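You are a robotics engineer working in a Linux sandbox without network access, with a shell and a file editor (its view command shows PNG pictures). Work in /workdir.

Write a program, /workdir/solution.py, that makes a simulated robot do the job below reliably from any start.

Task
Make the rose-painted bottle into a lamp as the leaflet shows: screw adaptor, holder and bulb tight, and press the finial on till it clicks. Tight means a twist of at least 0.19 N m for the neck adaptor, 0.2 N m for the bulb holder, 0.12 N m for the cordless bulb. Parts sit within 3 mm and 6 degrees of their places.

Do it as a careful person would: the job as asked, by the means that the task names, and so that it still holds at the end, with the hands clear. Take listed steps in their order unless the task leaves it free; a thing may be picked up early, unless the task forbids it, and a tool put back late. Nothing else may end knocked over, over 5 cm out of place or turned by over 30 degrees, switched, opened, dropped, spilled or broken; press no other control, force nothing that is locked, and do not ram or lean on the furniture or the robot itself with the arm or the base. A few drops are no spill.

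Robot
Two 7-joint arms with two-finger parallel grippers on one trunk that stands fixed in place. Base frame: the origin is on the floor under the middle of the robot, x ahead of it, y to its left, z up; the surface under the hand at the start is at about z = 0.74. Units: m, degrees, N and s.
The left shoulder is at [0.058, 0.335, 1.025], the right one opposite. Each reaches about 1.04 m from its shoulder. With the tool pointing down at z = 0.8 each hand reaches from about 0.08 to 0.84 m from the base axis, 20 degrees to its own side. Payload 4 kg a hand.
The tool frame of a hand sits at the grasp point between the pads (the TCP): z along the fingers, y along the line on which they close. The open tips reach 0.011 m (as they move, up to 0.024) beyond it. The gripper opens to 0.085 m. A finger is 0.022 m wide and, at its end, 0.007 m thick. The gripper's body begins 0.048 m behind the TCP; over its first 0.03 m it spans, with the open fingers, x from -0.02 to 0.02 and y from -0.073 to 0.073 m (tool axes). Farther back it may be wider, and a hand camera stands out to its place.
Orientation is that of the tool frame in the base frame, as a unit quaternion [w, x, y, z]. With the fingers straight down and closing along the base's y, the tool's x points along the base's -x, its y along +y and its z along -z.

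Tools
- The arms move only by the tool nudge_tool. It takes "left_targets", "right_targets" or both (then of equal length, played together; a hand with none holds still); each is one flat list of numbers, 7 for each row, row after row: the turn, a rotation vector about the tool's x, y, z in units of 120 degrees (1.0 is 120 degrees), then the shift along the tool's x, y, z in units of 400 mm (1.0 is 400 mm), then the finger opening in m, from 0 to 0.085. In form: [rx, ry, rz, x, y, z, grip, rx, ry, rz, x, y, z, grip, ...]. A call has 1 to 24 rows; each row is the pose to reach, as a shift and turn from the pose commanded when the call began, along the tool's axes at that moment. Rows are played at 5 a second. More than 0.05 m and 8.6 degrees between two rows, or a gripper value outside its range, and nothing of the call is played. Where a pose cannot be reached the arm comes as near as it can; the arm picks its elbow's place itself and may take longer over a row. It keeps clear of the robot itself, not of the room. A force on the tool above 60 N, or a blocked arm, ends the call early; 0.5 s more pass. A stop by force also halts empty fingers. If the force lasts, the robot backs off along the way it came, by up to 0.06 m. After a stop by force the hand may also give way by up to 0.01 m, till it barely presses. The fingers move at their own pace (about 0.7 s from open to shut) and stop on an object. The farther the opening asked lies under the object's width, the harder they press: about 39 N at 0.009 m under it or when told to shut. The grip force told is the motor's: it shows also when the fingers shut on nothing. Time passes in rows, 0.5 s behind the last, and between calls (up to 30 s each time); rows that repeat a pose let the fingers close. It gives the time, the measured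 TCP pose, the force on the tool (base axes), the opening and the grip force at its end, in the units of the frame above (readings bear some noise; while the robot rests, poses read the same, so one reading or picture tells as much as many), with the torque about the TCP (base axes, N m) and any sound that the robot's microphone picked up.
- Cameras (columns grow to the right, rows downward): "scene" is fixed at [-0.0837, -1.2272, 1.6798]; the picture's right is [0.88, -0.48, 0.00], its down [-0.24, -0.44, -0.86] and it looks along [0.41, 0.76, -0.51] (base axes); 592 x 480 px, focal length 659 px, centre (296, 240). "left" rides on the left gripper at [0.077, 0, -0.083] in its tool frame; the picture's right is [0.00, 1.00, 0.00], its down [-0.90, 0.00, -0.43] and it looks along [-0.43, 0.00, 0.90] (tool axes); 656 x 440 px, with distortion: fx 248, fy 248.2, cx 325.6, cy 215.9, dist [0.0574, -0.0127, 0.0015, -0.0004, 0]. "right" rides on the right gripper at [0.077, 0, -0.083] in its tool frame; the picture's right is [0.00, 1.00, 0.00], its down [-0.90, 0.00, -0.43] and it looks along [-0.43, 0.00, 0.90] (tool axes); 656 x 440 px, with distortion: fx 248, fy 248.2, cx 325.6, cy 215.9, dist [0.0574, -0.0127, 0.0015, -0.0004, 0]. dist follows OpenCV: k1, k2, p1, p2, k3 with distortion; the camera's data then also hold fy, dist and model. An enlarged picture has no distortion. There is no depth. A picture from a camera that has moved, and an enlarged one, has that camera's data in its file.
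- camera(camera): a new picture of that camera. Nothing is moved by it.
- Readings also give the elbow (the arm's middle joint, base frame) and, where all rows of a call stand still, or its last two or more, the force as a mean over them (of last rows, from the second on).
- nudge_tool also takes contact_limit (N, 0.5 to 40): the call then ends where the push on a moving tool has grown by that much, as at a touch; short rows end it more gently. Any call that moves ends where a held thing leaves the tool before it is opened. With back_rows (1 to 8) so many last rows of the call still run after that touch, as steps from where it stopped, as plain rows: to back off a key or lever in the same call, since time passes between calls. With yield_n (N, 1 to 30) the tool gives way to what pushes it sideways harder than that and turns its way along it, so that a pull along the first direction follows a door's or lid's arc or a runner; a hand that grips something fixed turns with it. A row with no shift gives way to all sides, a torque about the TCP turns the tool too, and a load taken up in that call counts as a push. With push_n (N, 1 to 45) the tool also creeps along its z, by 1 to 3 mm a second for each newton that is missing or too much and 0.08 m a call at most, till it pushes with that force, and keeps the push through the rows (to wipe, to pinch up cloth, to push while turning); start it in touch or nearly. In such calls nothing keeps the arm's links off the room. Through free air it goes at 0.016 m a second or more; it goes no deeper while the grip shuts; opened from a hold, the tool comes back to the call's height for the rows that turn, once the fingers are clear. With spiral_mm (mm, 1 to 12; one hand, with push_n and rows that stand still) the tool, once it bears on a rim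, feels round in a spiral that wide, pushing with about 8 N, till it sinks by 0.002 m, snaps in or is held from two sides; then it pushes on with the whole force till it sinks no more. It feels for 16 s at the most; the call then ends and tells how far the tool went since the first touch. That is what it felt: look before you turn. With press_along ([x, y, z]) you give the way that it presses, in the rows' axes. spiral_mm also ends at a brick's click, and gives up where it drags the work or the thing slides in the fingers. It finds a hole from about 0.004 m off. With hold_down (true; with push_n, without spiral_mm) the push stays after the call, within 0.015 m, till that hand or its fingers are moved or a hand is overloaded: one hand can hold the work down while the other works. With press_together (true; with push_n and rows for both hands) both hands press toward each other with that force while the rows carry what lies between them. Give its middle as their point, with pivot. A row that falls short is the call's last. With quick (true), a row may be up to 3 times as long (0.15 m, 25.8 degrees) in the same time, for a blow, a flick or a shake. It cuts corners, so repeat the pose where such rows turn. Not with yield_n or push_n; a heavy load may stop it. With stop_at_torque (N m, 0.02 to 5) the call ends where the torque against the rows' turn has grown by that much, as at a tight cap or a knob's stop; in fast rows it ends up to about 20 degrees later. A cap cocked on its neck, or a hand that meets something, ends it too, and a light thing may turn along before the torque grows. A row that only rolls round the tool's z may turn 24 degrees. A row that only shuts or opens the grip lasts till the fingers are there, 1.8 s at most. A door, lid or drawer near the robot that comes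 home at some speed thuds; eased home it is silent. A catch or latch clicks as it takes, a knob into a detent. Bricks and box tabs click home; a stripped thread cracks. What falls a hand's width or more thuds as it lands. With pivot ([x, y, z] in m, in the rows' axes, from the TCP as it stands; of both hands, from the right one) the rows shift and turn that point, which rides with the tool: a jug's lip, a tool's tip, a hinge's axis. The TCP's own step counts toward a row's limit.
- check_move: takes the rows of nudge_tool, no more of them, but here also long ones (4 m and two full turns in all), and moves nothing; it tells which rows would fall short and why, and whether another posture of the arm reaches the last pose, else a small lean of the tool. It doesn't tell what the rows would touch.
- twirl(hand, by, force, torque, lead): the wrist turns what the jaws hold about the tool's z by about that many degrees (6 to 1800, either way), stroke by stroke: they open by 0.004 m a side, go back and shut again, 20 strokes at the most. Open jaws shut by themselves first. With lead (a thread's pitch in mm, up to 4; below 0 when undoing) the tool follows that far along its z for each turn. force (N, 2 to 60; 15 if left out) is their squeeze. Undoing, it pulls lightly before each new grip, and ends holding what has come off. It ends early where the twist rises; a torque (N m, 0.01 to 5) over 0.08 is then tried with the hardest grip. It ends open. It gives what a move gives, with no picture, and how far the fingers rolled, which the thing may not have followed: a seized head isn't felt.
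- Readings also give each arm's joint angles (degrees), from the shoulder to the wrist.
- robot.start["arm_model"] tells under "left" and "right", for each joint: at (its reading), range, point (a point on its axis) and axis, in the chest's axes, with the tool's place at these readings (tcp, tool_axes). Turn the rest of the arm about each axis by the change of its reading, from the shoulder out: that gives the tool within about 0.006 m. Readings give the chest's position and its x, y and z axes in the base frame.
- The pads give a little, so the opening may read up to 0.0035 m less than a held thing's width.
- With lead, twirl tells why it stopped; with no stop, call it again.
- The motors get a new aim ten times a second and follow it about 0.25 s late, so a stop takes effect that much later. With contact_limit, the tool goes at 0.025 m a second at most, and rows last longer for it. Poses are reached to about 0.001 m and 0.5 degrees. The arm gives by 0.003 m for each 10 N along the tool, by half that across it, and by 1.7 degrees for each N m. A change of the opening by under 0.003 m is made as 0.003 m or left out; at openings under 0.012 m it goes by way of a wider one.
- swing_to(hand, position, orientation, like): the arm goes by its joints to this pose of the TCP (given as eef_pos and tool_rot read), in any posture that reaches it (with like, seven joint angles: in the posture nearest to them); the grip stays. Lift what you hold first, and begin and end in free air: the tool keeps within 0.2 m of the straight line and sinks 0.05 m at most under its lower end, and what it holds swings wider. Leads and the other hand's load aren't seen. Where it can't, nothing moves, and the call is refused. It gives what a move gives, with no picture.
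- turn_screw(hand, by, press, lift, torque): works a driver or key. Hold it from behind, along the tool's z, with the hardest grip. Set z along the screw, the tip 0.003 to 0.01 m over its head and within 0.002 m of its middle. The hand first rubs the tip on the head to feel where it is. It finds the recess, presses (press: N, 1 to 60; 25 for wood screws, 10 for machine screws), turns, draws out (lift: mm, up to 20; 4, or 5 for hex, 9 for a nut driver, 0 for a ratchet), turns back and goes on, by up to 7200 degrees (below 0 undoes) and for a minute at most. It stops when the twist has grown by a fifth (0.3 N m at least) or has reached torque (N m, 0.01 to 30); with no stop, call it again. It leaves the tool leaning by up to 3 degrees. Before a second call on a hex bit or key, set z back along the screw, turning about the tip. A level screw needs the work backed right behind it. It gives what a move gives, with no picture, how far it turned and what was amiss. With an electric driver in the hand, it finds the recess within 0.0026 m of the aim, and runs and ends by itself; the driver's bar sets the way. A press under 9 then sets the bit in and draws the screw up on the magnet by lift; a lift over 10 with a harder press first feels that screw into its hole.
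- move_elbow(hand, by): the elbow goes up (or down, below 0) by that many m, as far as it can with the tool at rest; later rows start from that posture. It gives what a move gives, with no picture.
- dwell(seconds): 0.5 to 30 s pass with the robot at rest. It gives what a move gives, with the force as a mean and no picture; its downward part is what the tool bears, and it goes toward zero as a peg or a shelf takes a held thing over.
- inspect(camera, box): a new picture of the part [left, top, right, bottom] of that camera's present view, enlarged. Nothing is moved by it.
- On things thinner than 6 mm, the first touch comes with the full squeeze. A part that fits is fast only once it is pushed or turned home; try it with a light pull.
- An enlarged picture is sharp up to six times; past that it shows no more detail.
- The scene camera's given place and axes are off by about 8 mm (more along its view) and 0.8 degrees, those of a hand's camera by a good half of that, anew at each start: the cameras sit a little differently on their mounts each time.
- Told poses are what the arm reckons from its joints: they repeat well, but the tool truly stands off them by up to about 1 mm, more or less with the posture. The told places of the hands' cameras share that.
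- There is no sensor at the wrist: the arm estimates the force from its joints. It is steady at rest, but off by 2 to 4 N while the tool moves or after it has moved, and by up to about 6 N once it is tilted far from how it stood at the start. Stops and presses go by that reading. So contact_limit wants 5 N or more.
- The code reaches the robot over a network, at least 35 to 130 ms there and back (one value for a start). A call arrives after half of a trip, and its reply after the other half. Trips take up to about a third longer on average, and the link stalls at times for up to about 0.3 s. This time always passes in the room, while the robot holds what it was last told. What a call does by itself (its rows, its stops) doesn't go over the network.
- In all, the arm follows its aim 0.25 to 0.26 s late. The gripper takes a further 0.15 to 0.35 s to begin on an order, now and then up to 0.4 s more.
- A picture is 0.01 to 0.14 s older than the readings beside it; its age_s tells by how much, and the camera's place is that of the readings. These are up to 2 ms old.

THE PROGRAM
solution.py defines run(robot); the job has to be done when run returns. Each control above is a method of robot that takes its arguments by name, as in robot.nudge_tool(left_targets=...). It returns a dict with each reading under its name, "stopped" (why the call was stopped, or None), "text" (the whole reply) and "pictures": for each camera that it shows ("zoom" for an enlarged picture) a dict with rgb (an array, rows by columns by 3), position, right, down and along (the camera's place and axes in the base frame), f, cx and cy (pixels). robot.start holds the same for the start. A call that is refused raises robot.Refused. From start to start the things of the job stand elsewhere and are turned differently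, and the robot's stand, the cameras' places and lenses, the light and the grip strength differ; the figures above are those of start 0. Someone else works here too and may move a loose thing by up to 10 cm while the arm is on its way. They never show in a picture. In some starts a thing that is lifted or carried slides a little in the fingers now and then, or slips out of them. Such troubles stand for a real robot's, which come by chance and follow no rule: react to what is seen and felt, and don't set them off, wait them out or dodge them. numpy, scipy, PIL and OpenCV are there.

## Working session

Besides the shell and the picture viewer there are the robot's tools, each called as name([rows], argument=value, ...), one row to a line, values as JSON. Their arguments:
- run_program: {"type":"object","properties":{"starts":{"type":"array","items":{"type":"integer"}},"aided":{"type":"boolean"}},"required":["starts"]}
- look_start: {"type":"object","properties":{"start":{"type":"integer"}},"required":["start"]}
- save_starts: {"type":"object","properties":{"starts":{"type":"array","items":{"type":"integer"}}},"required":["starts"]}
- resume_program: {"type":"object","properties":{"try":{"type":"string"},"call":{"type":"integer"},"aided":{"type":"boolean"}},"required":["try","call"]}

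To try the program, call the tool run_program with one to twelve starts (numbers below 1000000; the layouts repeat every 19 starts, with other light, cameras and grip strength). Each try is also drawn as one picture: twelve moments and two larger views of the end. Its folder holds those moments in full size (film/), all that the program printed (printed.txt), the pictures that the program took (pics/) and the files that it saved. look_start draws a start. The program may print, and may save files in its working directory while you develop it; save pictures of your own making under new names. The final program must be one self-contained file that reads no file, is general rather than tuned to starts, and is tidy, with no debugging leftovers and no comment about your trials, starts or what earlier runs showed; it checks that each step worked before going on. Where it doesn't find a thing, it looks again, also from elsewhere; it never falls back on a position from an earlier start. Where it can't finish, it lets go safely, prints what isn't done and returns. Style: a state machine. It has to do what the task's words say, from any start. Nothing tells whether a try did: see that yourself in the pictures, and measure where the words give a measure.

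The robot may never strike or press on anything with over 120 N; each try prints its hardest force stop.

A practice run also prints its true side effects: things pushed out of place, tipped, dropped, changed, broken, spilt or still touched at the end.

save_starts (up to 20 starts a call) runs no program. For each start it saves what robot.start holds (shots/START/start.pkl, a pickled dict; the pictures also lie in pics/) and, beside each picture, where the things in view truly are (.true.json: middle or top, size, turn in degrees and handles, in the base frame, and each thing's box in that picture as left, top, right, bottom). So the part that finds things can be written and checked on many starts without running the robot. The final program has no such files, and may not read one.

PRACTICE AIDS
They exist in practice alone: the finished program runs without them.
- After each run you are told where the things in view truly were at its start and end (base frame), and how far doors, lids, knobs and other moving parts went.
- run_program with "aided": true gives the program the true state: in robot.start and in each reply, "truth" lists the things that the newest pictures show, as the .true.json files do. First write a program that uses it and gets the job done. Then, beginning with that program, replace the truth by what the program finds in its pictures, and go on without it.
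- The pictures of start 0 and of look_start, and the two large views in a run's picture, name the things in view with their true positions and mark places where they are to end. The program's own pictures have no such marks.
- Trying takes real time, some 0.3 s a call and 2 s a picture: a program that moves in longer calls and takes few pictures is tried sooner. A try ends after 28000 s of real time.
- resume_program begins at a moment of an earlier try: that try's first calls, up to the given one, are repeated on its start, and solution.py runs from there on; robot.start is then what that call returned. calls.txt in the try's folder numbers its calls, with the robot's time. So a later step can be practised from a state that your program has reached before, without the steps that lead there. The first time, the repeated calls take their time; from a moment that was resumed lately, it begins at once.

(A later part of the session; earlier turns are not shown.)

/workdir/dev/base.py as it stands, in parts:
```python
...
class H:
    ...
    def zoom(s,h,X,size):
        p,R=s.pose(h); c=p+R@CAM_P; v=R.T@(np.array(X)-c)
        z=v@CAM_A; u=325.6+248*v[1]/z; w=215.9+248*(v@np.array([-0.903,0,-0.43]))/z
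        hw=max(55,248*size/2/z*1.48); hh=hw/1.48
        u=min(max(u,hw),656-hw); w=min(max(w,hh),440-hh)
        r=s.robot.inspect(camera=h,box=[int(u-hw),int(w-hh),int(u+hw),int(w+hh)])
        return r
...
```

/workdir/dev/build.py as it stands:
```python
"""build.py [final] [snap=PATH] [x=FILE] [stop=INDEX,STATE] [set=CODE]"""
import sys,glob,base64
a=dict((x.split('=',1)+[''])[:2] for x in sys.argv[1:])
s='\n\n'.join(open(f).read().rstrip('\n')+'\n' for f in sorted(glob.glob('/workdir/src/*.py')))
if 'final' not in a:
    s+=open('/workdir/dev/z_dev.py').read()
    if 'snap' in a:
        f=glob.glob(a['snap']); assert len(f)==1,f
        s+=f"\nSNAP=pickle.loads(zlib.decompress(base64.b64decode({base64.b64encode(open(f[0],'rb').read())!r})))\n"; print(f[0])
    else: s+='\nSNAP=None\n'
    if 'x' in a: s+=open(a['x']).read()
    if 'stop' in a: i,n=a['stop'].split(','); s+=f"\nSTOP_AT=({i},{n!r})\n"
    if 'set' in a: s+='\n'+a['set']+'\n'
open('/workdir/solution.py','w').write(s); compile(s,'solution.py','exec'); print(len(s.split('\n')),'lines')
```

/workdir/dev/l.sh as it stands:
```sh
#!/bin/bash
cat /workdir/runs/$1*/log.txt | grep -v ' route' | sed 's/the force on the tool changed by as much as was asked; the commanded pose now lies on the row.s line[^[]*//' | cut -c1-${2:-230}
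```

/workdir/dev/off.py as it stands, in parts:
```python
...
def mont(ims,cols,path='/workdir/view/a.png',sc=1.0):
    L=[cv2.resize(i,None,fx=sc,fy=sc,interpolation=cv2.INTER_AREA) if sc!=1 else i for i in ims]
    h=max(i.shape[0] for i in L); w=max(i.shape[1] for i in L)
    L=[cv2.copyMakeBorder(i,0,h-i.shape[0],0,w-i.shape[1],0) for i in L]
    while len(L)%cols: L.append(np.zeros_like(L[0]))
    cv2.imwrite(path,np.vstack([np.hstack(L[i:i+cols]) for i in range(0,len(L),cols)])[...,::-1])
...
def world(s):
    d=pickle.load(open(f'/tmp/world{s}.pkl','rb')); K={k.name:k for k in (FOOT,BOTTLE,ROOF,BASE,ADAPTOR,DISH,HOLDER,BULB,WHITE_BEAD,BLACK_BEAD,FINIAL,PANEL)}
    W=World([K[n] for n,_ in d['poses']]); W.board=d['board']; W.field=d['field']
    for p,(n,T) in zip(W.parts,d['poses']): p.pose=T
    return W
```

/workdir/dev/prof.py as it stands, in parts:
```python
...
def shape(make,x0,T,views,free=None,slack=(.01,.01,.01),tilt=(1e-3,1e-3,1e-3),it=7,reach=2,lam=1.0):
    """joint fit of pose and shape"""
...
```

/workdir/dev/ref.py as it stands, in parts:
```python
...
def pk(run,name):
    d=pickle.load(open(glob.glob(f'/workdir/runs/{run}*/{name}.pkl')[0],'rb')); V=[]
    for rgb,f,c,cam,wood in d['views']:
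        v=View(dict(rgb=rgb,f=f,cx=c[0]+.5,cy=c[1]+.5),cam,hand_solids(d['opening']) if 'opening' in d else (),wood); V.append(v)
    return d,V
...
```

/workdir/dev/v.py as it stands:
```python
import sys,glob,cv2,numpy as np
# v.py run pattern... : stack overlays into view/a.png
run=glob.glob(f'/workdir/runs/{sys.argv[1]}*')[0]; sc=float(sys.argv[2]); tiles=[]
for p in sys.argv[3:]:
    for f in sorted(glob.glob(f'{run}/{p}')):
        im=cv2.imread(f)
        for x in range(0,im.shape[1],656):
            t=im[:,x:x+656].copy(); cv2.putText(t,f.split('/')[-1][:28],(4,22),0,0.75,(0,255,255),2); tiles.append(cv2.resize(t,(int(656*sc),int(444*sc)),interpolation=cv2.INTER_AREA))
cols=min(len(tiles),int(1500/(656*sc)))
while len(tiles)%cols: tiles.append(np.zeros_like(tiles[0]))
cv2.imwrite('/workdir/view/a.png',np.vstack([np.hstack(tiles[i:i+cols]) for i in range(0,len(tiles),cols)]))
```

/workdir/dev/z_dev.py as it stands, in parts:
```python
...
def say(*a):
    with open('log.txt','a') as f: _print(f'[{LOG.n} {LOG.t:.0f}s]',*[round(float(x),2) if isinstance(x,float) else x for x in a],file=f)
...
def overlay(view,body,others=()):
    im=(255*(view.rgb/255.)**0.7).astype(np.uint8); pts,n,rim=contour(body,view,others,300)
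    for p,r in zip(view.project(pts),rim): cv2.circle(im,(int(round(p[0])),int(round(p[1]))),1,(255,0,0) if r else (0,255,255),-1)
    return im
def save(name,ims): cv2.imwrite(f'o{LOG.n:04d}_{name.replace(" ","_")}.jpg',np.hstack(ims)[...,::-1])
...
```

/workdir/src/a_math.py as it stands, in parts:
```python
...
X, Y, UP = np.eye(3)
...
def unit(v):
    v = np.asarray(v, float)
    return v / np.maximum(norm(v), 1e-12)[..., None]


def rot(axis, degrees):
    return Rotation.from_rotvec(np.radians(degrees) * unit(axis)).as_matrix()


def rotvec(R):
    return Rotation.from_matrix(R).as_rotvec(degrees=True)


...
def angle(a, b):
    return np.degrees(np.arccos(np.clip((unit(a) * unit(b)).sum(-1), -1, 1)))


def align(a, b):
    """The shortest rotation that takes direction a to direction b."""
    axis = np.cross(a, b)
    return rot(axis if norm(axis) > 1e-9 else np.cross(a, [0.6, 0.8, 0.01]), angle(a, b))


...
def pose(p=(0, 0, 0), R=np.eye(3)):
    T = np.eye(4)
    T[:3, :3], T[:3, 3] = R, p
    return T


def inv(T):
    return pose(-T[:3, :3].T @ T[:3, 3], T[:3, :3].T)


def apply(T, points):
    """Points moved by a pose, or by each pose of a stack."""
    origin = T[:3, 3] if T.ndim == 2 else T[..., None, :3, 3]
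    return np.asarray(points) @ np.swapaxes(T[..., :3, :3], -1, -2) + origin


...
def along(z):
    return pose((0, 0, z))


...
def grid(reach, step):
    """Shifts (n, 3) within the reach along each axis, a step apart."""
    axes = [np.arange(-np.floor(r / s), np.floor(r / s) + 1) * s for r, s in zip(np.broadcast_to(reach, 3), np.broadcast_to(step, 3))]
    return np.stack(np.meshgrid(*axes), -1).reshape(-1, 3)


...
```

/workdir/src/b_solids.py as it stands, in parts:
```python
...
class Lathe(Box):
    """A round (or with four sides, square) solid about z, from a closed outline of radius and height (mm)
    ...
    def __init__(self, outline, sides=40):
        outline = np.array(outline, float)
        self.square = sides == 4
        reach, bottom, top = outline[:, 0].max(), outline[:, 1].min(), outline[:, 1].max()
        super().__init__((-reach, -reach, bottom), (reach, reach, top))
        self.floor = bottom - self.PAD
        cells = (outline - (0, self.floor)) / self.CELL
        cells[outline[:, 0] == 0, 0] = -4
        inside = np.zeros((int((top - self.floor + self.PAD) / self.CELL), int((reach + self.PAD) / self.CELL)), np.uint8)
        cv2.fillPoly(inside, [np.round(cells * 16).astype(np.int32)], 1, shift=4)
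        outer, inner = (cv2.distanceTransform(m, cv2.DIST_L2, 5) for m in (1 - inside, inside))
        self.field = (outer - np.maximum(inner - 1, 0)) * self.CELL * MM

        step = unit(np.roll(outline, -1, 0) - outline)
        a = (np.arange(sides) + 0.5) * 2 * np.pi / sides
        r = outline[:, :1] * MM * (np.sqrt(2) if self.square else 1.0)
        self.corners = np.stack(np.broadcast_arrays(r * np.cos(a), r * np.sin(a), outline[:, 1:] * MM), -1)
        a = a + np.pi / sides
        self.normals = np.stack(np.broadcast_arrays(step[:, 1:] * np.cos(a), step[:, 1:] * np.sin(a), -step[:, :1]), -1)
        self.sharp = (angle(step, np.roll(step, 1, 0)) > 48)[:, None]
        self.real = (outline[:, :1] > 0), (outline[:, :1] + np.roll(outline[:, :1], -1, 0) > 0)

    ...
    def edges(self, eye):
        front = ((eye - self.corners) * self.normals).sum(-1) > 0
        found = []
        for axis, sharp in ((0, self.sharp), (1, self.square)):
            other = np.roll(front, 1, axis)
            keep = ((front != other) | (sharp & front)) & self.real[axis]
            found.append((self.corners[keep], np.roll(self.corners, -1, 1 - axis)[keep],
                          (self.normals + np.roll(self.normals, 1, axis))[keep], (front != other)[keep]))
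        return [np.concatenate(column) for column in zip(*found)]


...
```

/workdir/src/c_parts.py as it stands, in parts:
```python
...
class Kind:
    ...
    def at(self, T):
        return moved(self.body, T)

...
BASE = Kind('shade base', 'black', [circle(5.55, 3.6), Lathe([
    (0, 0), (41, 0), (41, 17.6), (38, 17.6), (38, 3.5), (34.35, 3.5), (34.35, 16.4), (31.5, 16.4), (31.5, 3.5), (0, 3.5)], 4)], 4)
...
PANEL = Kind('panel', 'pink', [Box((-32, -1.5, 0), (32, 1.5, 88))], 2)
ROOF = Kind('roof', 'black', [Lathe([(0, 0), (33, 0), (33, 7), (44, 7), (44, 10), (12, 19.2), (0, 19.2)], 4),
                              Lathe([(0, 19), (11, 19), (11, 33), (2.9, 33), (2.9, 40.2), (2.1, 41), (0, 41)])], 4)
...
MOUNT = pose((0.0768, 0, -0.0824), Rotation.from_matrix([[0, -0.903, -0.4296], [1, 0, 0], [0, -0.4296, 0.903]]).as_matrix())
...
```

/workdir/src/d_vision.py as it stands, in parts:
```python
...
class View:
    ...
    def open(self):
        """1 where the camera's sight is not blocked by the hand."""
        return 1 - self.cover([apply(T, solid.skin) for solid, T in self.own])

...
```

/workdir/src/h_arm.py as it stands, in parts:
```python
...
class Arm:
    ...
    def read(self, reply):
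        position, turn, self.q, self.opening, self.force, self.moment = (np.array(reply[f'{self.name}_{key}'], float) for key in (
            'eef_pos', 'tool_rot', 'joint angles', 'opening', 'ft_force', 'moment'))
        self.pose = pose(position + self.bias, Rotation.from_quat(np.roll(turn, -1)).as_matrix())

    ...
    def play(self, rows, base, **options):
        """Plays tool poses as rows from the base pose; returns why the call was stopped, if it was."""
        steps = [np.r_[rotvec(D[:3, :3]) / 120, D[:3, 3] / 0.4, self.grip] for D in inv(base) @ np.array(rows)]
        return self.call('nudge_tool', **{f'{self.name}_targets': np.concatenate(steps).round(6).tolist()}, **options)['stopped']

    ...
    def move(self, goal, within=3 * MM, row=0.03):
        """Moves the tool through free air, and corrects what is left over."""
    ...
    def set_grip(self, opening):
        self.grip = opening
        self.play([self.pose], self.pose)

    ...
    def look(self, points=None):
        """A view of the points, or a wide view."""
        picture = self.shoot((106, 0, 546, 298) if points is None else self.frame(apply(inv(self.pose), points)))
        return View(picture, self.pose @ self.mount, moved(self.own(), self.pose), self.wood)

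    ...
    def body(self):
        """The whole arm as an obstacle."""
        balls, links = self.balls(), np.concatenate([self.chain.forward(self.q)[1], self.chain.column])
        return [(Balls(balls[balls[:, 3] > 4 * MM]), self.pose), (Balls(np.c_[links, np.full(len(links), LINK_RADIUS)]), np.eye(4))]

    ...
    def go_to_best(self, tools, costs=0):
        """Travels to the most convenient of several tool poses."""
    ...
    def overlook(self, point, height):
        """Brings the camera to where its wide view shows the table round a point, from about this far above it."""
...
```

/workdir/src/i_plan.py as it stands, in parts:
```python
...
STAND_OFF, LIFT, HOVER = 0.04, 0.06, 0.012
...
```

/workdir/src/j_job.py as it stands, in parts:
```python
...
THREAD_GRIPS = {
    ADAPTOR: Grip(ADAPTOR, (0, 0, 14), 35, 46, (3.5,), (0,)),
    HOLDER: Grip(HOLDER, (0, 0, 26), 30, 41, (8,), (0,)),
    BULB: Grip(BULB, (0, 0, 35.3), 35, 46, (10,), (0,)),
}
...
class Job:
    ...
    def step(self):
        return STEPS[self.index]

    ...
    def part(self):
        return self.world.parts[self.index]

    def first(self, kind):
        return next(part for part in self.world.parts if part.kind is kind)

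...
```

View /workdir/view/a.png

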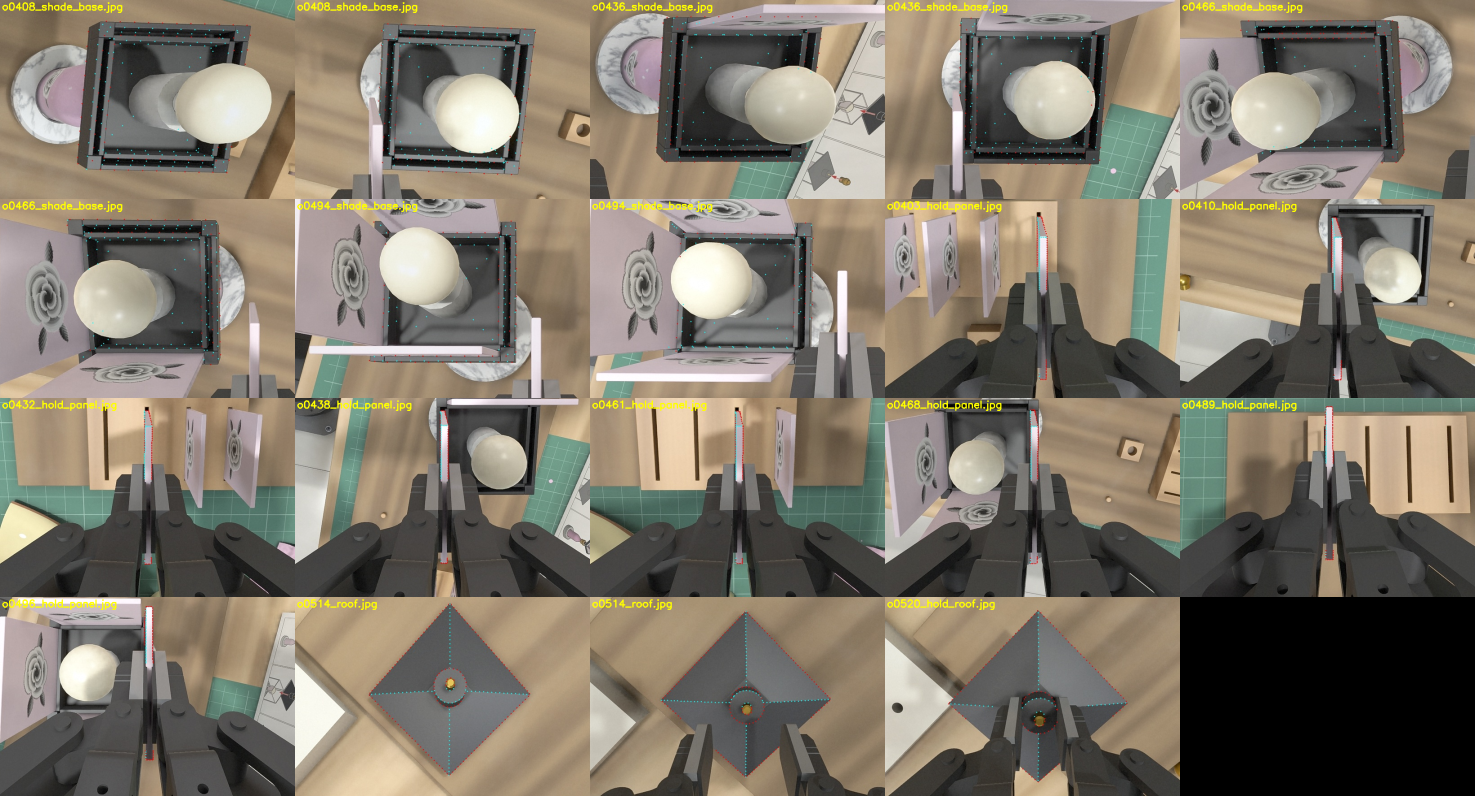

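```bash
cd /workdir && cat > dev/exp.py <<'EOF'
def tr(*names):
    for t in LOG.truth:
        if any(n in t['name'] for n in names): say('   truth',t['name'],t['centre'],t['tilt'],t['yaw'],t['foot_top_z'])
def keep(name,kind,T,views): pickle.dump(dict(kind=kind.name,pose=T,views=[(v.rgb,v.f,v.centre,v.camera,v.wood) for v in views]),open(name+'.pkl','wb'))
def experiment(job):
    arm=job.arm; o=arm.other; part=job.part
    P=np.array([0.42,0.08,1.2])
    Rp=rot(X,-90)   # part z -> +y, underside faces -y
    arm.go_to_best(np.array([pose(P,Rp@rot(UP,a))@inv(arm.hold) for a in range(0,360,15)]))
    T=arm.pose@arm.hold; views=[]
    for d in ((0,-1,0.05),(-0.6,-0.8,0.2),(0.1,-0.6,0.8),(-0.2,-0.25,0.9)):
        d=unit(d); eye=T[:3,3]+d*0.19
        tools=[]
        for a in range(0,360,20):
            R=align(UP,-d)@rot(UP,a); tools.append(pose(eye,R)@inv(MOUNT))
        try: o.go_to_best(np.array(tools))
        except Trouble as e: say(e); continue
        views.append(o.look(apply(T,ROOF.skin)))
    keep('under',ROOF,T,views); save('under',[overlay(v,ROOF.at(T)) for v in views])
    lamp=job.first(BASE).pose
    views=[]
    for h in (0.3,0.36):
        o.overlook(lamp[:3,3]+(0,-0.03*(h>0.31),0.08),h-0.1); views.append(o.look(apply(lamp,grid((0.045,0.045,0.045),0.045)+0.045*UP))); tr('panel','base')
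    keep('top',BASE,lamp,views); save('top',[overlay(v,job.world.body(near=lamp[:3,3])) for v in views])
EOF
python dev/build.py snap='runs/025_start0/s0520_13_place*' x=dev/exp.py
```

```text
runs/025_start0/s0520_13_place.snap
1732 lines
```

resume_program(try="025_start0", call=520, aided=true)

```text
start 0: the program ran to its end; ended at 1060 s after 15 calls; force stops 0; side effects: lamp roof is still touched; picture: runs/026_start0/film.png
truly, at the start (base frame, m): lamp foot middle [0.585, 0.045, 0.763], turned -90.0 degrees; lamp bottle middle [0.716, 0.084, 0.824], turned 62.0 degrees; brass dish middle [0.45, -0.186, 0.753], turned 21.0 degrees; wooden bead middle [0.451, 0.053, 0.755], turned 43.0 degrees; wooden bead middle [0.67, -0.251, 0.755], turned -93.0 degrees; wooden bead middle [0.428, 0.355, 0.751], turned -107.0 degrees; shade base middle [0.573, 0.235, 0.758], turned -90.0 degrees; shade panel middle [0.531, -0.265, 0.796], turned -90.0 degrees; shade panel middle [0.567, -0.265, 0.796], turned -90.0 degrees; shade panel middle [0.603, -0.265, 0.796], turned -90.0 degrees; shade panel middle [0.639, -0.265, 0.796], turned -90.0 degrees; shade roof middle [0.615, 0.35, 0.769], turned -90.0 degrees; neck adaptor middle [0.455, -0.079, 0.756], turned -92.0 degrees; bulb holder middle [0.727, -0.157, 0.766], turned 51.0 degrees; cordless bulb middle [0.543, -0.157, 0.762], turned -142.0 degrees; finial middle [0.425, 0.3, 0.754], turned 179.0 degrees
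truly, at the end (base frame, m): lamp foot middle [0.585, 0.045, 0.763], turned -90.0 degrees; lamp bottle middle [0.586, 0.045, 0.836], turned 42.0 degrees; brass dish middle [0.586, 0.045, 0.92], turned 50.0 degrees; wooden bead middle [0.586, 0.045, 0.931], turned 19.0 degrees; shade base middle [0.587, 0.045, 0.972], turned -78.0 degrees; shade panel middle [0.578, 0.081, 1.011], turned 12.0 degrees; shade panel middle [0.55, 0.036, 1.011], turned -78.0 degrees; shade panel middle [0.594, 0.008, 1.011], turned -168.0 degrees; shade panel middle [0.62, 0.052, 1.011], turned 102.0 degrees; shade roof middle [0.42, 0.101, 1.2], turned 0.0 degrees; neck adaptor middle [0.586, 0.045, 0.938], turned -162.0 degrees; bulb holder middle [0.586, 0.045, 0.984], turned 51.0 degrees; cordless bulb middle [0.586, 0.045, 1.015], turned -97.0 degrees; finial middle [0.422, 0.304, 0.75], turned 127.0 degrees
[535 1060s] END index 13 real 56 wait 55 pics 6
```

```bash
cd /workdir && dev/l.sh 026 200 | tail -12; python dev/v.py 026 0.76 'o*'
```

```text
[533 1058s]    truth shade base [0.587, 0.045, 0.972] 0 -78.0 [0.963, 0.981]
[533 1058s]    truth shade panel [0.578, 0.081, 1.011] 3 12.0 [0.967, 1.055]
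[533 1058s]    truth shade panel [0.55, 0.036, 1.011] 3 -78.0 [0.967, 1.055]
[533 1058s]    truth shade panel [0.594, 0.008, 1.011] 3 -168.0 [0.967, 1.055]
[533 1058s]    truth shade panel [0.62, 0.052, 1.011] 3 102.0 [0.967, 1.055]
[535 1060s]    truth shade base [0.587, 0.045, 0.972] 0 -78.0 [0.963, 0.981]
[535 1060s]    truth shade panel [0.578, 0.081, 1.011] 3 12.0 [0.967, 1.055]
[535 1060s]    truth shade panel [0.55, 0.036, 1.011] 3 -78.0 [0.967, 1.055]
[535 1060s]    truth shade panel [0.594, 0.008, 1.011] 3 -168.0 [0.967, 1.055]
[535 1060s]    truth shade panel [0.62, 0.052, 1.011] 3 102.0 [0.967, 1.055]
[535 1060s] PRINT END index 13 real 56 wait 55 pics 6
```

View /workdir/view/a.png

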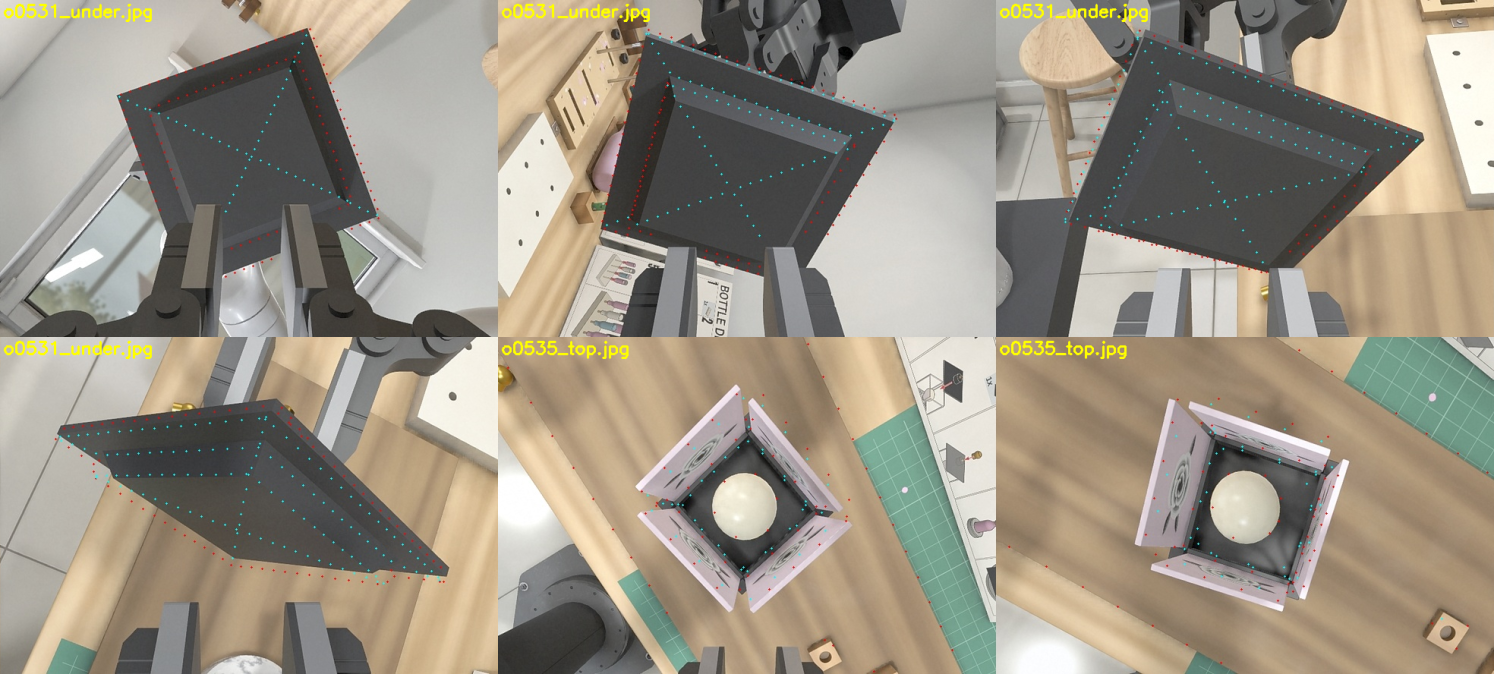

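```bash
cd /workdir && python - <<'EOF'
p='src/b_solids.py'; s=open(p).read()
s=s.replace("        self.sharp = (angle(step, np.roll(step, 1, 0)) > 48)[:, None]\n","        self.sharp = (angle(step, np.roll(step, 1, 0)) > 48)[:, None], (step[:, 1:] != 0) & self.square\n")
s=s.replace("for axis, sharp in ((0, self.sharp), (1, self.square)):","for axis, sharp in enumerate(self.sharp):")
open(p,'w').write(s)
EOF
cat > dev/r5.py <<'EOF'
exec(open('/workdir/dev/ref.py').read())
d,Vs=pk('026','under')
for v in Vs: v.features=v.features*2.5
mk=lambda x:[Lathe([(0,x[5]),(x[0],x[5]),(x[1],x[2]),(x[3],x[2]),(x[3],x[4]),(12,19.2),(0,19.2)],4)]
x,T,ims=shape(mk,[29,33.7,7,44,10,0],d['pose'],Vs,free=[0,1,2,3,5],tilt=(2,2,2),reach=1.5)
ims=[(255*(i/255.)**0.6).astype(np.uint8) for i in ims]
mont(ims,2,sc=1.1)
EOF
python dev/r5.py
```

```text
x [29.03, 33.52, 6.99, 43.96, 10.0, -0.1] sd [0.08, 0.09, 0.06, 0.11, 0.08]
T [0.4215 0.0814 1.1991] [ 0.0023  1.     -0.0026] score 0.87 D [[-0.1, 0.3, 0.7], [0.1, -0.4, -0.4], [0.4, -0.5, -0.4], [-0.5, 0.6, 0.1]]
```

View /workdir/view/a.png

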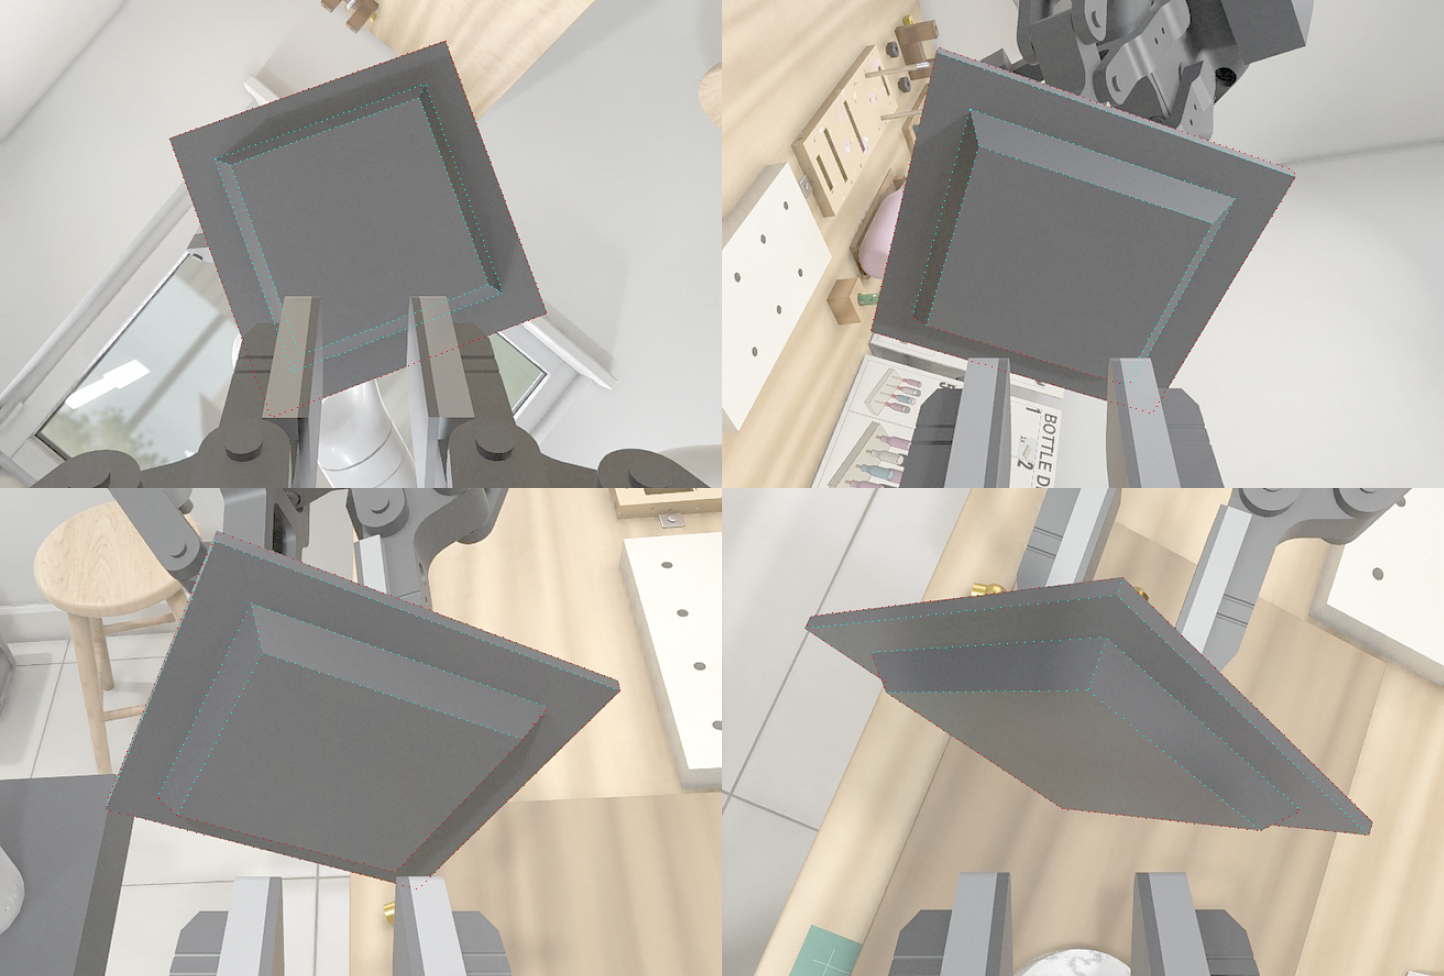

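```bash
cd /workdir && python - <<'EOF'
p='src/c_parts.py'; s=open(p).read()
s=s.replace("[(0, 0), (33, 0), (33, 7), (44, 7)","[(0, 0), (29, 0), (33.5, 7), (44, 7)")
open(p,'w').write(s)
EOF
python dev/build.py snap='runs/025_start0/s0520_13_place*' set=KEEP=True stop=14,check
```

```text
runs/025_start0/s0520_13_place.snap
1712 lines
```

resume_program(try="025_start0", call=520, aided=true)

```text
start 0: the program ran to its end; ended at 1029 s after 6 calls; force stops 0; side effects: lamp roof is still touched; picture: runs/027_start0/film.png
truly, at the start (base frame, m): lamp foot middle [0.585, 0.045, 0.763], turned -90.0 degrees; lamp bottle middle [0.716, 0.084, 0.824], turned 62.0 degrees; brass dish middle [0.45, -0.186, 0.753], turned 21.0 degrees; wooden bead middle [0.451, 0.053, 0.755], turned 43.0 degrees; wooden bead middle [0.67, -0.251, 0.755], turned -93.0 degrees; wooden bead middle [0.428, 0.355, 0.751], turned -107.0 degrees; shade base middle [0.573, 0.235, 0.758], turned -90.0 degrees; shade panel middle [0.531, -0.265, 0.796], turned -90.0 degrees; shade panel middle [0.567, -0.265, 0.796], turned -90.0 degrees; shade panel middle [0.603, -0.265, 0.796], turned -90.0 degrees; shade panel middle [0.639, -0.265, 0.796], turned -90.0 degrees; shade roof middle [0.615, 0.35, 0.769], turned -90.0 degrees; neck adaptor middle [0.455, -0.079, 0.756], turned -92.0 degrees; bulb holder middle [0.727, -0.157, 0.766], turned 51.0 degrees; cordless bulb middle [0.543, -0.157, 0.762], turned -142.0 degrees; finial middle [0.425, 0.3, 0.754], turned 179.0 degrees
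truly, at the end (base frame, m): lamp foot middle [0.585, 0.045, 0.763], turned -90.0 degrees; lamp bottle middle [0.586, 0.045, 0.836], turned 42.0 degrees; brass dish middle [0.586, 0.045, 0.92], turned 50.0 degrees; shade base middle [0.587, 0.045, 0.972], turned -78.0 degrees; shade panel middle [0.578, 0.081, 1.011], turned 12.0 degrees; shade panel middle [0.55, 0.036, 1.011], turned -78.0 degrees; shade panel middle [0.594, 0.008, 1.011], turned -168.0 degrees; shade panel middle [0.62, 0.052, 1.011], turned 102.0 degrees; shade roof middle [0.528, 0.106, 1.114], turned -77.0 degrees; neck adaptor middle [0.586, 0.045, 0.938], turned -162.0 degrees; bulb holder middle [0.586, 0.045, 0.984], turned 51.0 degrees; cordless bulb middle [0.586, 0.045, 1.015], turned -97.0 degrees; finial middle [0.422, 0.304, 0.75], turned 127.0 degrees; tea towel middle [0.516, -0.481, 0.759], its own corners [[0.517, -0.432, 0.741], [0.595, -0.577, 0.742], [0.559, -0.56, 0.772], [0.411, -0.374, 0.741]], 24% lying open; lamp board middle [0.585, 0.045, 0.759], turned -90.0 degrees
[526 1029s] roof: the shade base is not where it was
[526 1029s] END index 13 real 13 wait 13 pics 2
```

```bash
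cd /workdir && dev/l.sh 027 200 | tail -12; python dev/v.py 027 0.76 'o*'; python - <<'EOF'
import cv2,glob,numpy as np
L=[cv2.imread(f) for f in sorted(glob.glob('/workdir/runs/027_start0/pics/*zoom.png'))]
a=cv2.imread('/workdir/view/a.png'); L=[cv2.resize(i,(a.shape[0]*656//444,a.shape[0])) for i in L]
cv2.imwrite('/workdir/view/a.png',np.hstack([a]+L))
EOF
```

```text
[521 1023s] == place 13 roof real 2 wait 2
[524 1028s]  fit shade base 1 score 0.74 23 moved [-0.57 -0.03  0.52] tilt 0.08 yaw 12.49 spread 1.32 
[526 1029s]  fit shade base 1 score 0.22 22 moved [ 1.21 -0.3   0.56] tilt 0.1 yaw 42.19 spread 1.39 
[526 1029s] PRINT roof: the shade base is not where it was
[526 1029s] == recover 13 roof real 13 wait 13
[526 1029s] PRINT END index 13 real 13 wait 13 pics 2
```

View /workdir/view/a.png

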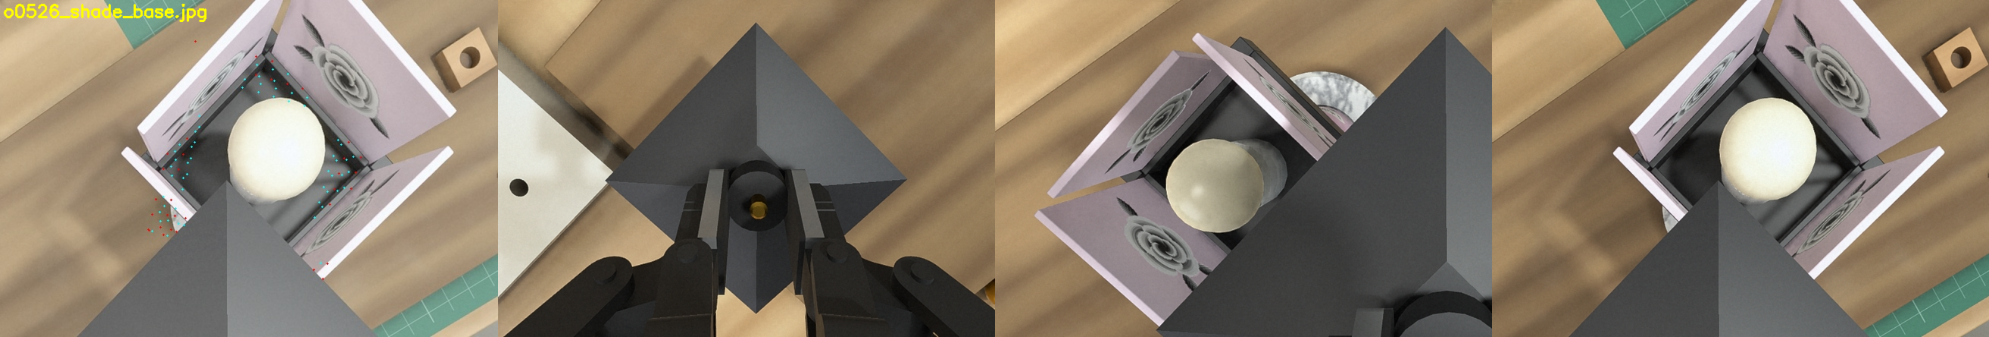

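```bash
cd /workdir && cat > dev/exp.py <<'EOF'
def yaws():
    return {t['name'].split()[-1]:t['yaw'] for t in LOG.truth if t['name'].split()[-1] in('bulb','holder','adaptor','bottle','base')}
def experiment(job):
    job.index-=1
    arm=job.arm; part=job.part; grip=THREAD_GRIPS[part.kind]
    job.helper.set_grip(0.0)
    arm.move(arm.pose@along(STAND_OFF),row=0.01); arm.set_grip(0.0)
    base=arm.pose; arm.look(); say('start',arm.moment,yaws())
    last=base
    for k in list(range(1,9))+[6,4,2,0]+[-1,-2,-3,-4,-5,-6,-7,-8,-10]:
        goal=base@pose(R=rot(UP,3*k)); arm.play([goal,goal,goal],last); last=goal
        arm.robot.camera(camera='scene'); say(3*k,'turned',float(rotvec(base[:3,:3].T@arm.pose[:3,:3])[2]),'Mz',float(arm.moment[2]),'helper',float(arm.other.moment[2]),yaws())
EOF
python dev/build.py snap='runs/024_start0/s0385_9_pick*' x=dev/exp.py
```

```text
runs/024_start0/s0385_9_pick.snap
1720 lines
```

resume_program(try="024_start0", call=385, aided=true)

```text
start 0: the program ran to its end; ended at 874 s after 47 calls; force stops 0; side effects: lamp bottle is still touched; lamp bulb is still touched; picture: runs/028_start0/film.png
truly, at the start (base frame, m): lamp foot middle [0.585, 0.045, 0.763], turned -90.0 degrees; lamp bottle middle [0.716, 0.084, 0.824], turned 62.0 degrees; brass dish middle [0.45, -0.186, 0.753], turned 21.0 degrees; wooden bead middle [0.451, 0.053, 0.755], turned 43.0 degrees; wooden bead middle [0.67, -0.251, 0.755], turned -93.0 degrees; wooden bead middle [0.428, 0.355, 0.751], turned -107.0 degrees; shade base middle [0.573, 0.235, 0.758], turned -90.0 degrees; shade panel middle [0.531, -0.265, 0.796], turned -90.0 degrees; shade panel middle [0.567, -0.265, 0.796], turned -90.0 degrees; shade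 panel middle [0.603, -0.265, 0.796], turned -90.0 degrees; shade panel middle [0.639, -0.265, 0.796], turned -90.0 degrees; shade roof middle [0.615, 0.35, 0.769], turned -90.0 degrees; neck adaptor middle [0.455, -0.079, 0.756], turned -92.0 degrees; bulb holder middle [0.727, -0.157, 0.766], turned 51.0 degrees; cordless bulb middle [0.543, -0.157, 0.762], turned -142.0 degrees; finial middle [0.425, 0.3, 0.754], turned 179.0 degrees
truly, at the end (base frame, m): lamp foot middle [0.585, 0.045, 0.763], turned -90.0 degrees; lamp bottle middle [0.586, 0.045, 0.836], turned 42.0 degrees; brass dish middle [0.586, 0.045, 0.92], turned 50.0 degrees; wooden bead middle [0.586, 0.045, 0.931], turned 17.0 degrees; shade base middle [0.587, 0.045, 0.972], turned -85.0 degrees; shade panel middle [0.531, -0.265, 0.796], turned -90.0 degrees; shade panel middle [0.567, -0.265, 0.796], turned -90.0 degrees; shade panel middle [0.603, -0.265, 0.796], turned -90.0 degrees; shade panel middle [0.639, -0.265, 0.796], turned -90.0 degrees; shade roof middle [0.615, 0.35, 0.769], turned -90.0 degrees; neck adaptor middle [0.586, 0.045, 0.938], turned -161.0 degrees; bulb holder middle [0.586, 0.045, 0.984], turned 40.0 degrees; cordless bulb middle [0.587, 0.046, 1.015], turned -61.0 degrees; finial middle [0.422, 0.304, 0.75], turned 127.0 degrees; lamp board middle [0.585, 0.045, 0.759], turned -90.0 degrees; lamp leaflet middle [0.908, -0.037, 0.873], turned -94.0 degrees
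[432 874s] END index 8 real 120 wait 120 pics 22
```

```bash
cd /workdir && dev/l.sh 028 200
```

```text
[390 848s] start [ 0.13 -0.39  0.02] {'bottle': 42.0, 'base': -77.0, 'adaptor': -161.0, 'holder': 51.0, 'bulb': -96.0}
[392 850s] 3 turned 2.5 Mz 0.2 helper 0.2 {'bottle': 42.0, 'base': -78.0, 'adaptor': -162.0, 'holder': 51.0, 'bulb': -99.0}
[394 851s] 6 turned 5.37 Mz 0.3 helper 0.01 {'bottle': 42.0, 'base': -79.0, 'adaptor': -162.0, 'holder': 49.0, 'bulb': -102.0}
[396 852s] 9 turned 8.12 Mz 0.3 helper -0.06 {'bottle': 42.0, 'base': -80.0, 'adaptor': -162.0, 'holder': 46.0, 'bulb': -105.0}
[398 853s] 12 turned 11.42 Mz 0.43 helper -0.1 {'bottle': 42.0, 'base': -82.0, 'adaptor': -162.0, 'holder': 44.0, 'bulb': -107.0}
[400 854s] 15 turned 14.25 Mz 0.54 helper -0.31 {'bottle': 42.0, 'base': -83.0, 'adaptor': -162.0, 'holder': 42.0, 'bulb': -109.0}
[402 856s] 18 turned 17.29 Mz 0.48 helper -0.36 {'bottle': 42.0, 'base': -85.0, 'adaptor': -162.0, 'holder': 40.0, 'bulb': -111.0}
[404 857s] 21 turned 20.21 Mz 0.45 helper -0.3 {'bottle': 42.0, 'base': -86.0, 'adaptor': -162.0, 'holder': 39.0, 'bulb': -112.0}
[406 858s] 24 turned 23.09 Mz 0.31 helper -0.22 {'bottle': 42.0, 'base': -87.0, 'adaptor': -162.0, 'holder': 37.0, 'bulb': -114.0}
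[408 859s] 18 turned 18.21 Mz -0.24 helper 0.46 {'bottle': 43.0, 'base': -85.0, 'adaptor': -161.0, 'holder': 39.0, 'bulb': -109.0}
[410 860s] 12 turned 12.4 Mz -0.25 helper 0.42 {'bottle': 43.0, 'base': -85.0, 'adaptor': -161.0, 'holder': 39.0, 'bulb': -103.0}
[412 862s] 6 turned 6.31 Mz -0.26 helper 0.39 {'bottle': 42.0, 'base': -85.0, 'adaptor': -161.0, 'holder': 39.0, 'bulb': -97.0}
[414 863s] 0 turned 0.25 Mz -0.23 helper 0.33 {'bottle': 42.0, 'base': -85.0, 'adaptor': -161.0, 'holder': 40.0, 'bulb': -91.0}
[416 864s] -3 turned -2.95 Mz -0.3 helper 0.34 {'bottle': 42.0, 'base': -85.0, 'adaptor': -161.0, 'holder': 40.0, 'bulb': -88.0}
[418 865s] -6 turned -5.87 Mz -0.23 helper 0.31 {'bottle': 42.0, 'base': -85.0, 'adaptor': -161.0, 'holder': 40.0, 'bulb': -85.0}
[420 867s] -9 turned -8.79 Mz -0.23 helper 0.3 {'bottle': 42.0, 'base': -85.0, 'adaptor': -161.0, 'holder': 40.0, 'bulb': -82.0}
[422 868s] -12 turned -11.8 Mz -0.1 helper 0.29 {'bottle': 42.0, 'base': -85.0, 'adaptor': -161.0, 'holder': 40.0, 'bulb': -79.0}
[424 869s] -15 turned -14.7 Mz -0.14 helper 0.3 {'bottle': 42.0, 'base': -85.0, 'adaptor': -161.0, 'holder': 40.0, 'bulb': -76.0}
[426 870s] -18 turned -18.16 Mz -0.15 helper 0.27 {'bottle': 42.0, 'base': -85.0, 'adaptor': -161.0, 'holder': 40.0, 'bulb': -72.0}
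[428 872s] -21 turned -21.14 Mz -0.1 helper 0.26 {'bottle': 42.0, 'base': -85.0, 'adaptor': -161.0, 'holder': 40.0, 'bulb': -69.0}
[430 873s] -24 turned -24.01 Mz -0.02 helper 0.34 {'bottle': 42.0, 'base': -85.0, 'adaptor': -161.0, 'holder': 40.0, 'bulb': -67.0}
[432 874s] -30 turned -30.09 Mz -0.09 helper 0.33 {'bottle': 42.0, 'base': -85.0, 'adaptor': -161.0, 'holder': 40.0, 'bulb': -61.0}
[432 874s] PRINT END index 8 real 120 wait 120 pics 22
```

```bash
cd /workdir && cat > dev/exp.py <<'EOF'
def yaws():
    d={t['name'].split()[-1]:t['yaw'] for t in LOG.truth if t['name'].split()[-1] in('bulb','holder')}
    return d
def experiment(job):
    job.index-=1
    arm=job.arm; arm.grip=0.0; arm.other.grip=0.0
    arm.look(); base=arm.pose; last=base
    for k in list(range(-4,-41,-12))+list(range(-36,0,9))+list(range(0,61,4)):
        goal=base@pose(R=rot(UP,k)); arm.play([goal,goal,goal,goal],last); last=goal
        arm.look(); say(k,'lag',k-float(rotvec(base[:3,:3].T@arm.pose[:3,:3])[2]),'q7',float(arm.q[6]),'Mz',float(arm.moment[2]),'helper',float(arm.other.moment[2]),yaws())
EOF
python - <<'EOF'
import pickle,zlib,glob
d=pickle.loads(zlib.decompress(open(glob.glob('/workdir/runs/024_start0/s0385_9_pick*')[0],'rb').read())); d['n']=432
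open('/tmp/a.snap','wb').write(zlib.compress(pickle.dumps(d)))
EOF
python dev/build.py snap=/tmp/a.snap x=dev/exp.py
```

```text
/tmp/a.snap
1718 lines
```

resume_program(try="028_start0", call=432, aided=true)

```text
start 0: the program ran to its end; ended at 909 s after 50 calls; force stops 0; side effects: lamp bottle is still touched; lamp bulb is still touched; picture: runs/029_start0/film.png
truly, at the start (base frame, m): lamp foot middle [0.585, 0.045, 0.763], turned -90.0 degrees; lamp bottle middle [0.716, 0.084, 0.824], turned 62.0 degrees; brass dish middle [0.45, -0.186, 0.753], turned 21.0 degrees; wooden bead middle [0.451, 0.053, 0.755], turned 43.0 degrees; wooden bead middle [0.67, -0.251, 0.755], turned -93.0 degrees; wooden bead middle [0.428, 0.355, 0.751], turned -107.0 degrees; shade base middle [0.573, 0.235, 0.758], turned -90.0 degrees; shade panel middle [0.531, -0.265, 0.796], turned -90.0 degrees; shade panel middle [0.567, -0.265, 0.796], turned -90.0 degrees; shade panel middle [0.603, -0.265, 0.796], turned -90.0 degrees; shade panel middle [0.639, -0.265, 0.796], turned -90.0 degrees; shade roof middle [0.615, 0.35, 0.769], turned -90.0 degrees; neck adaptor middle [0.455, -0.079, 0.756], turned -92.0 degrees; bulb holder middle [0.727, -0.157, 0.766], turned 51.0 degrees; cordless bulb middle [0.543, -0.157, 0.762], turned -142.0 degrees; finial middle [0.425, 0.3, 0.754], turned 179.0 degrees
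truly, at the end (base frame, m): lamp foot middle [0.586, 0.045, 0.763], turned -90.0 degrees; lamp bottle middle [0.586, 0.045, 0.836], turned 42.0 degrees; brass dish middle [0.586, 0.045, 0.92], turned 48.0 degrees; wooden bead middle [0.586, 0.044, 0.931], turned 15.0 degrees; shade base middle [0.587, 0.044, 0.972], turned -88.0 degrees; shade panel middle [0.531, -0.265, 0.796], turned -90.0 degrees; shade panel middle [0.567, -0.265, 0.796], turned -90.0 degrees; shade panel middle [0.603, -0.265, 0.796], turned -90.0 degrees; shade panel middle [0.639, -0.265, 0.796], turned -90.0 degrees; shade roof middle [0.615, 0.35, 0.769], turned -90.0 degrees; neck adaptor middle [0.586, 0.045, 0.938], turned -162.0 degrees; bulb holder middle [0.586, 0.045, 0.984], turned 35.0 degrees; cordless bulb middle [0.586, 0.045, 1.014], turned -116.0 degrees; finial middle [0.422, 0.304, 0.75], turned 127.0 degrees; lamp board middle [0.585, 0.045, 0.759], turned -90.0 degrees; lamp leaflet middle [0.908, -0.037, 0.873], turned -94.0 degrees
[482 909s] END index 8 real 139 wait 139 pics 25
```

```bash
cd /workdir && dev/l.sh 029 200
```

```text
[436 877s] -4 lag -0.18 q7 -32.1 Mz -0.04 helper 0.41 {'holder': 40.0, 'bulb': -57.0}
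[438 878s] -16 lag -0.31 q7 -43.1 Mz 0.02 helper 0.34 {'holder': 40.0, 'bulb': -45.0}
[440 880s] -28 lag -0.11 q7 -54.5 Mz -0.06 helper 0.28 {'holder': 40.0, 'bulb': -33.0}
[442 881s] -40 lag -0.38 q7 -65.6 Mz 0.0 helper 0.43 {'holder': 40.0, 'bulb': -21.0}
[444 882s] -36 lag -0.11 q7 -62.0 Mz -0.03 helper 0.39 {'holder': 40.0, 'bulb': -25.0}
[446 884s] -27 lag -0.06 q7 -53.7 Mz 0.0 helper 0.33 {'holder': 40.0, 'bulb': -34.0}
[448 885s] -18 lag -0.04 q7 -45.3 Mz -0.02 helper 0.32 {'holder': 40.0, 'bulb': -43.0}
[450 886s] -9 lag -0.04 q7 -36.9 Mz -0.1 helper 0.31 {'holder': 40.0, 'bulb': -52.0}
[452 888s] 0 lag -0.08 q7 -28.5 Mz 0.11 helper 0.32 {'holder': 40.0, 'bulb': -61.0}
[454 889s] 4 lag -0.07 q7 -24.8 Mz -0.09 helper 0.28 {'holder': 40.0, 'bulb': -65.0}
[456 891s] 8 lag 0.16 q7 -21.3 Mz -0.1 helper 0.26 {'holder': 40.0, 'bulb': -68.0}
[458 892s] 12 lag -0.02 q7 -17.4 Mz -0.1 helper 0.24 {'holder': 40.0, 'bulb': -73.0}
[460 894s] 16 lag -0.11 q7 -13.5 Mz -0.03 helper 0.22 {'holder': 40.0, 'bulb': -77.0}
[462 895s] 20 lag 0.06 q7 -10.0 Mz -0.04 helper 0.23 {'holder': 40.0, 'bulb': -80.0}
[464 896s] 24 lag -0.03 q7 -6.2 Mz 0.0 helper 0.18 {'holder': 40.0, 'bulb': -85.0}
[466 898s] 28 lag 0.04 q7 -2.4 Mz 0.07 helper 0.13 {'holder': 40.0, 'bulb': -88.0}
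[468 899s] 32 lag 0.09 q7 1.2 Mz 0.02 helper 0.11 {'holder': 40.0, 'bulb': -92.0}
[470 901s] 36 lag 0.09 q7 5.0 Mz -0.02 helper 0.08 {'holder': 39.0, 'bulb': -96.0}
[472 902s] 40 lag 0.09 q7 8.7 Mz 0.13 helper 0.04 {'holder': 39.0, 'bulb': -100.0}
[474 904s] 44 lag 0.51 q7 12.0 Mz 0.25 helper 0.04 {'holder': 39.0, 'bulb': -104.0}
[476 905s] 48 lag 0.18 q7 16.1 Mz 0.19 helper 0.02 {'holder': 39.0, 'bulb': -108.0}
[478 906s] 52 lag 0.42 q7 19.5 Mz 0.24 helper -0.02 {'holder': 39.0, 'bulb': -112.0}
[480 908s] 56 lag 0.84 q7 23.0 Mz 0.36 helper -0.27 {'holder': 37.0, 'bulb': -114.0}
[482 909s] 60 lag 0.62 q7 26.9 Mz 0.47 helper -0.4 {'holder': 35.0, 'bulb': -116.0}
[482 909s] PRINT END index 8 real 139 wait 139 pics 25
```

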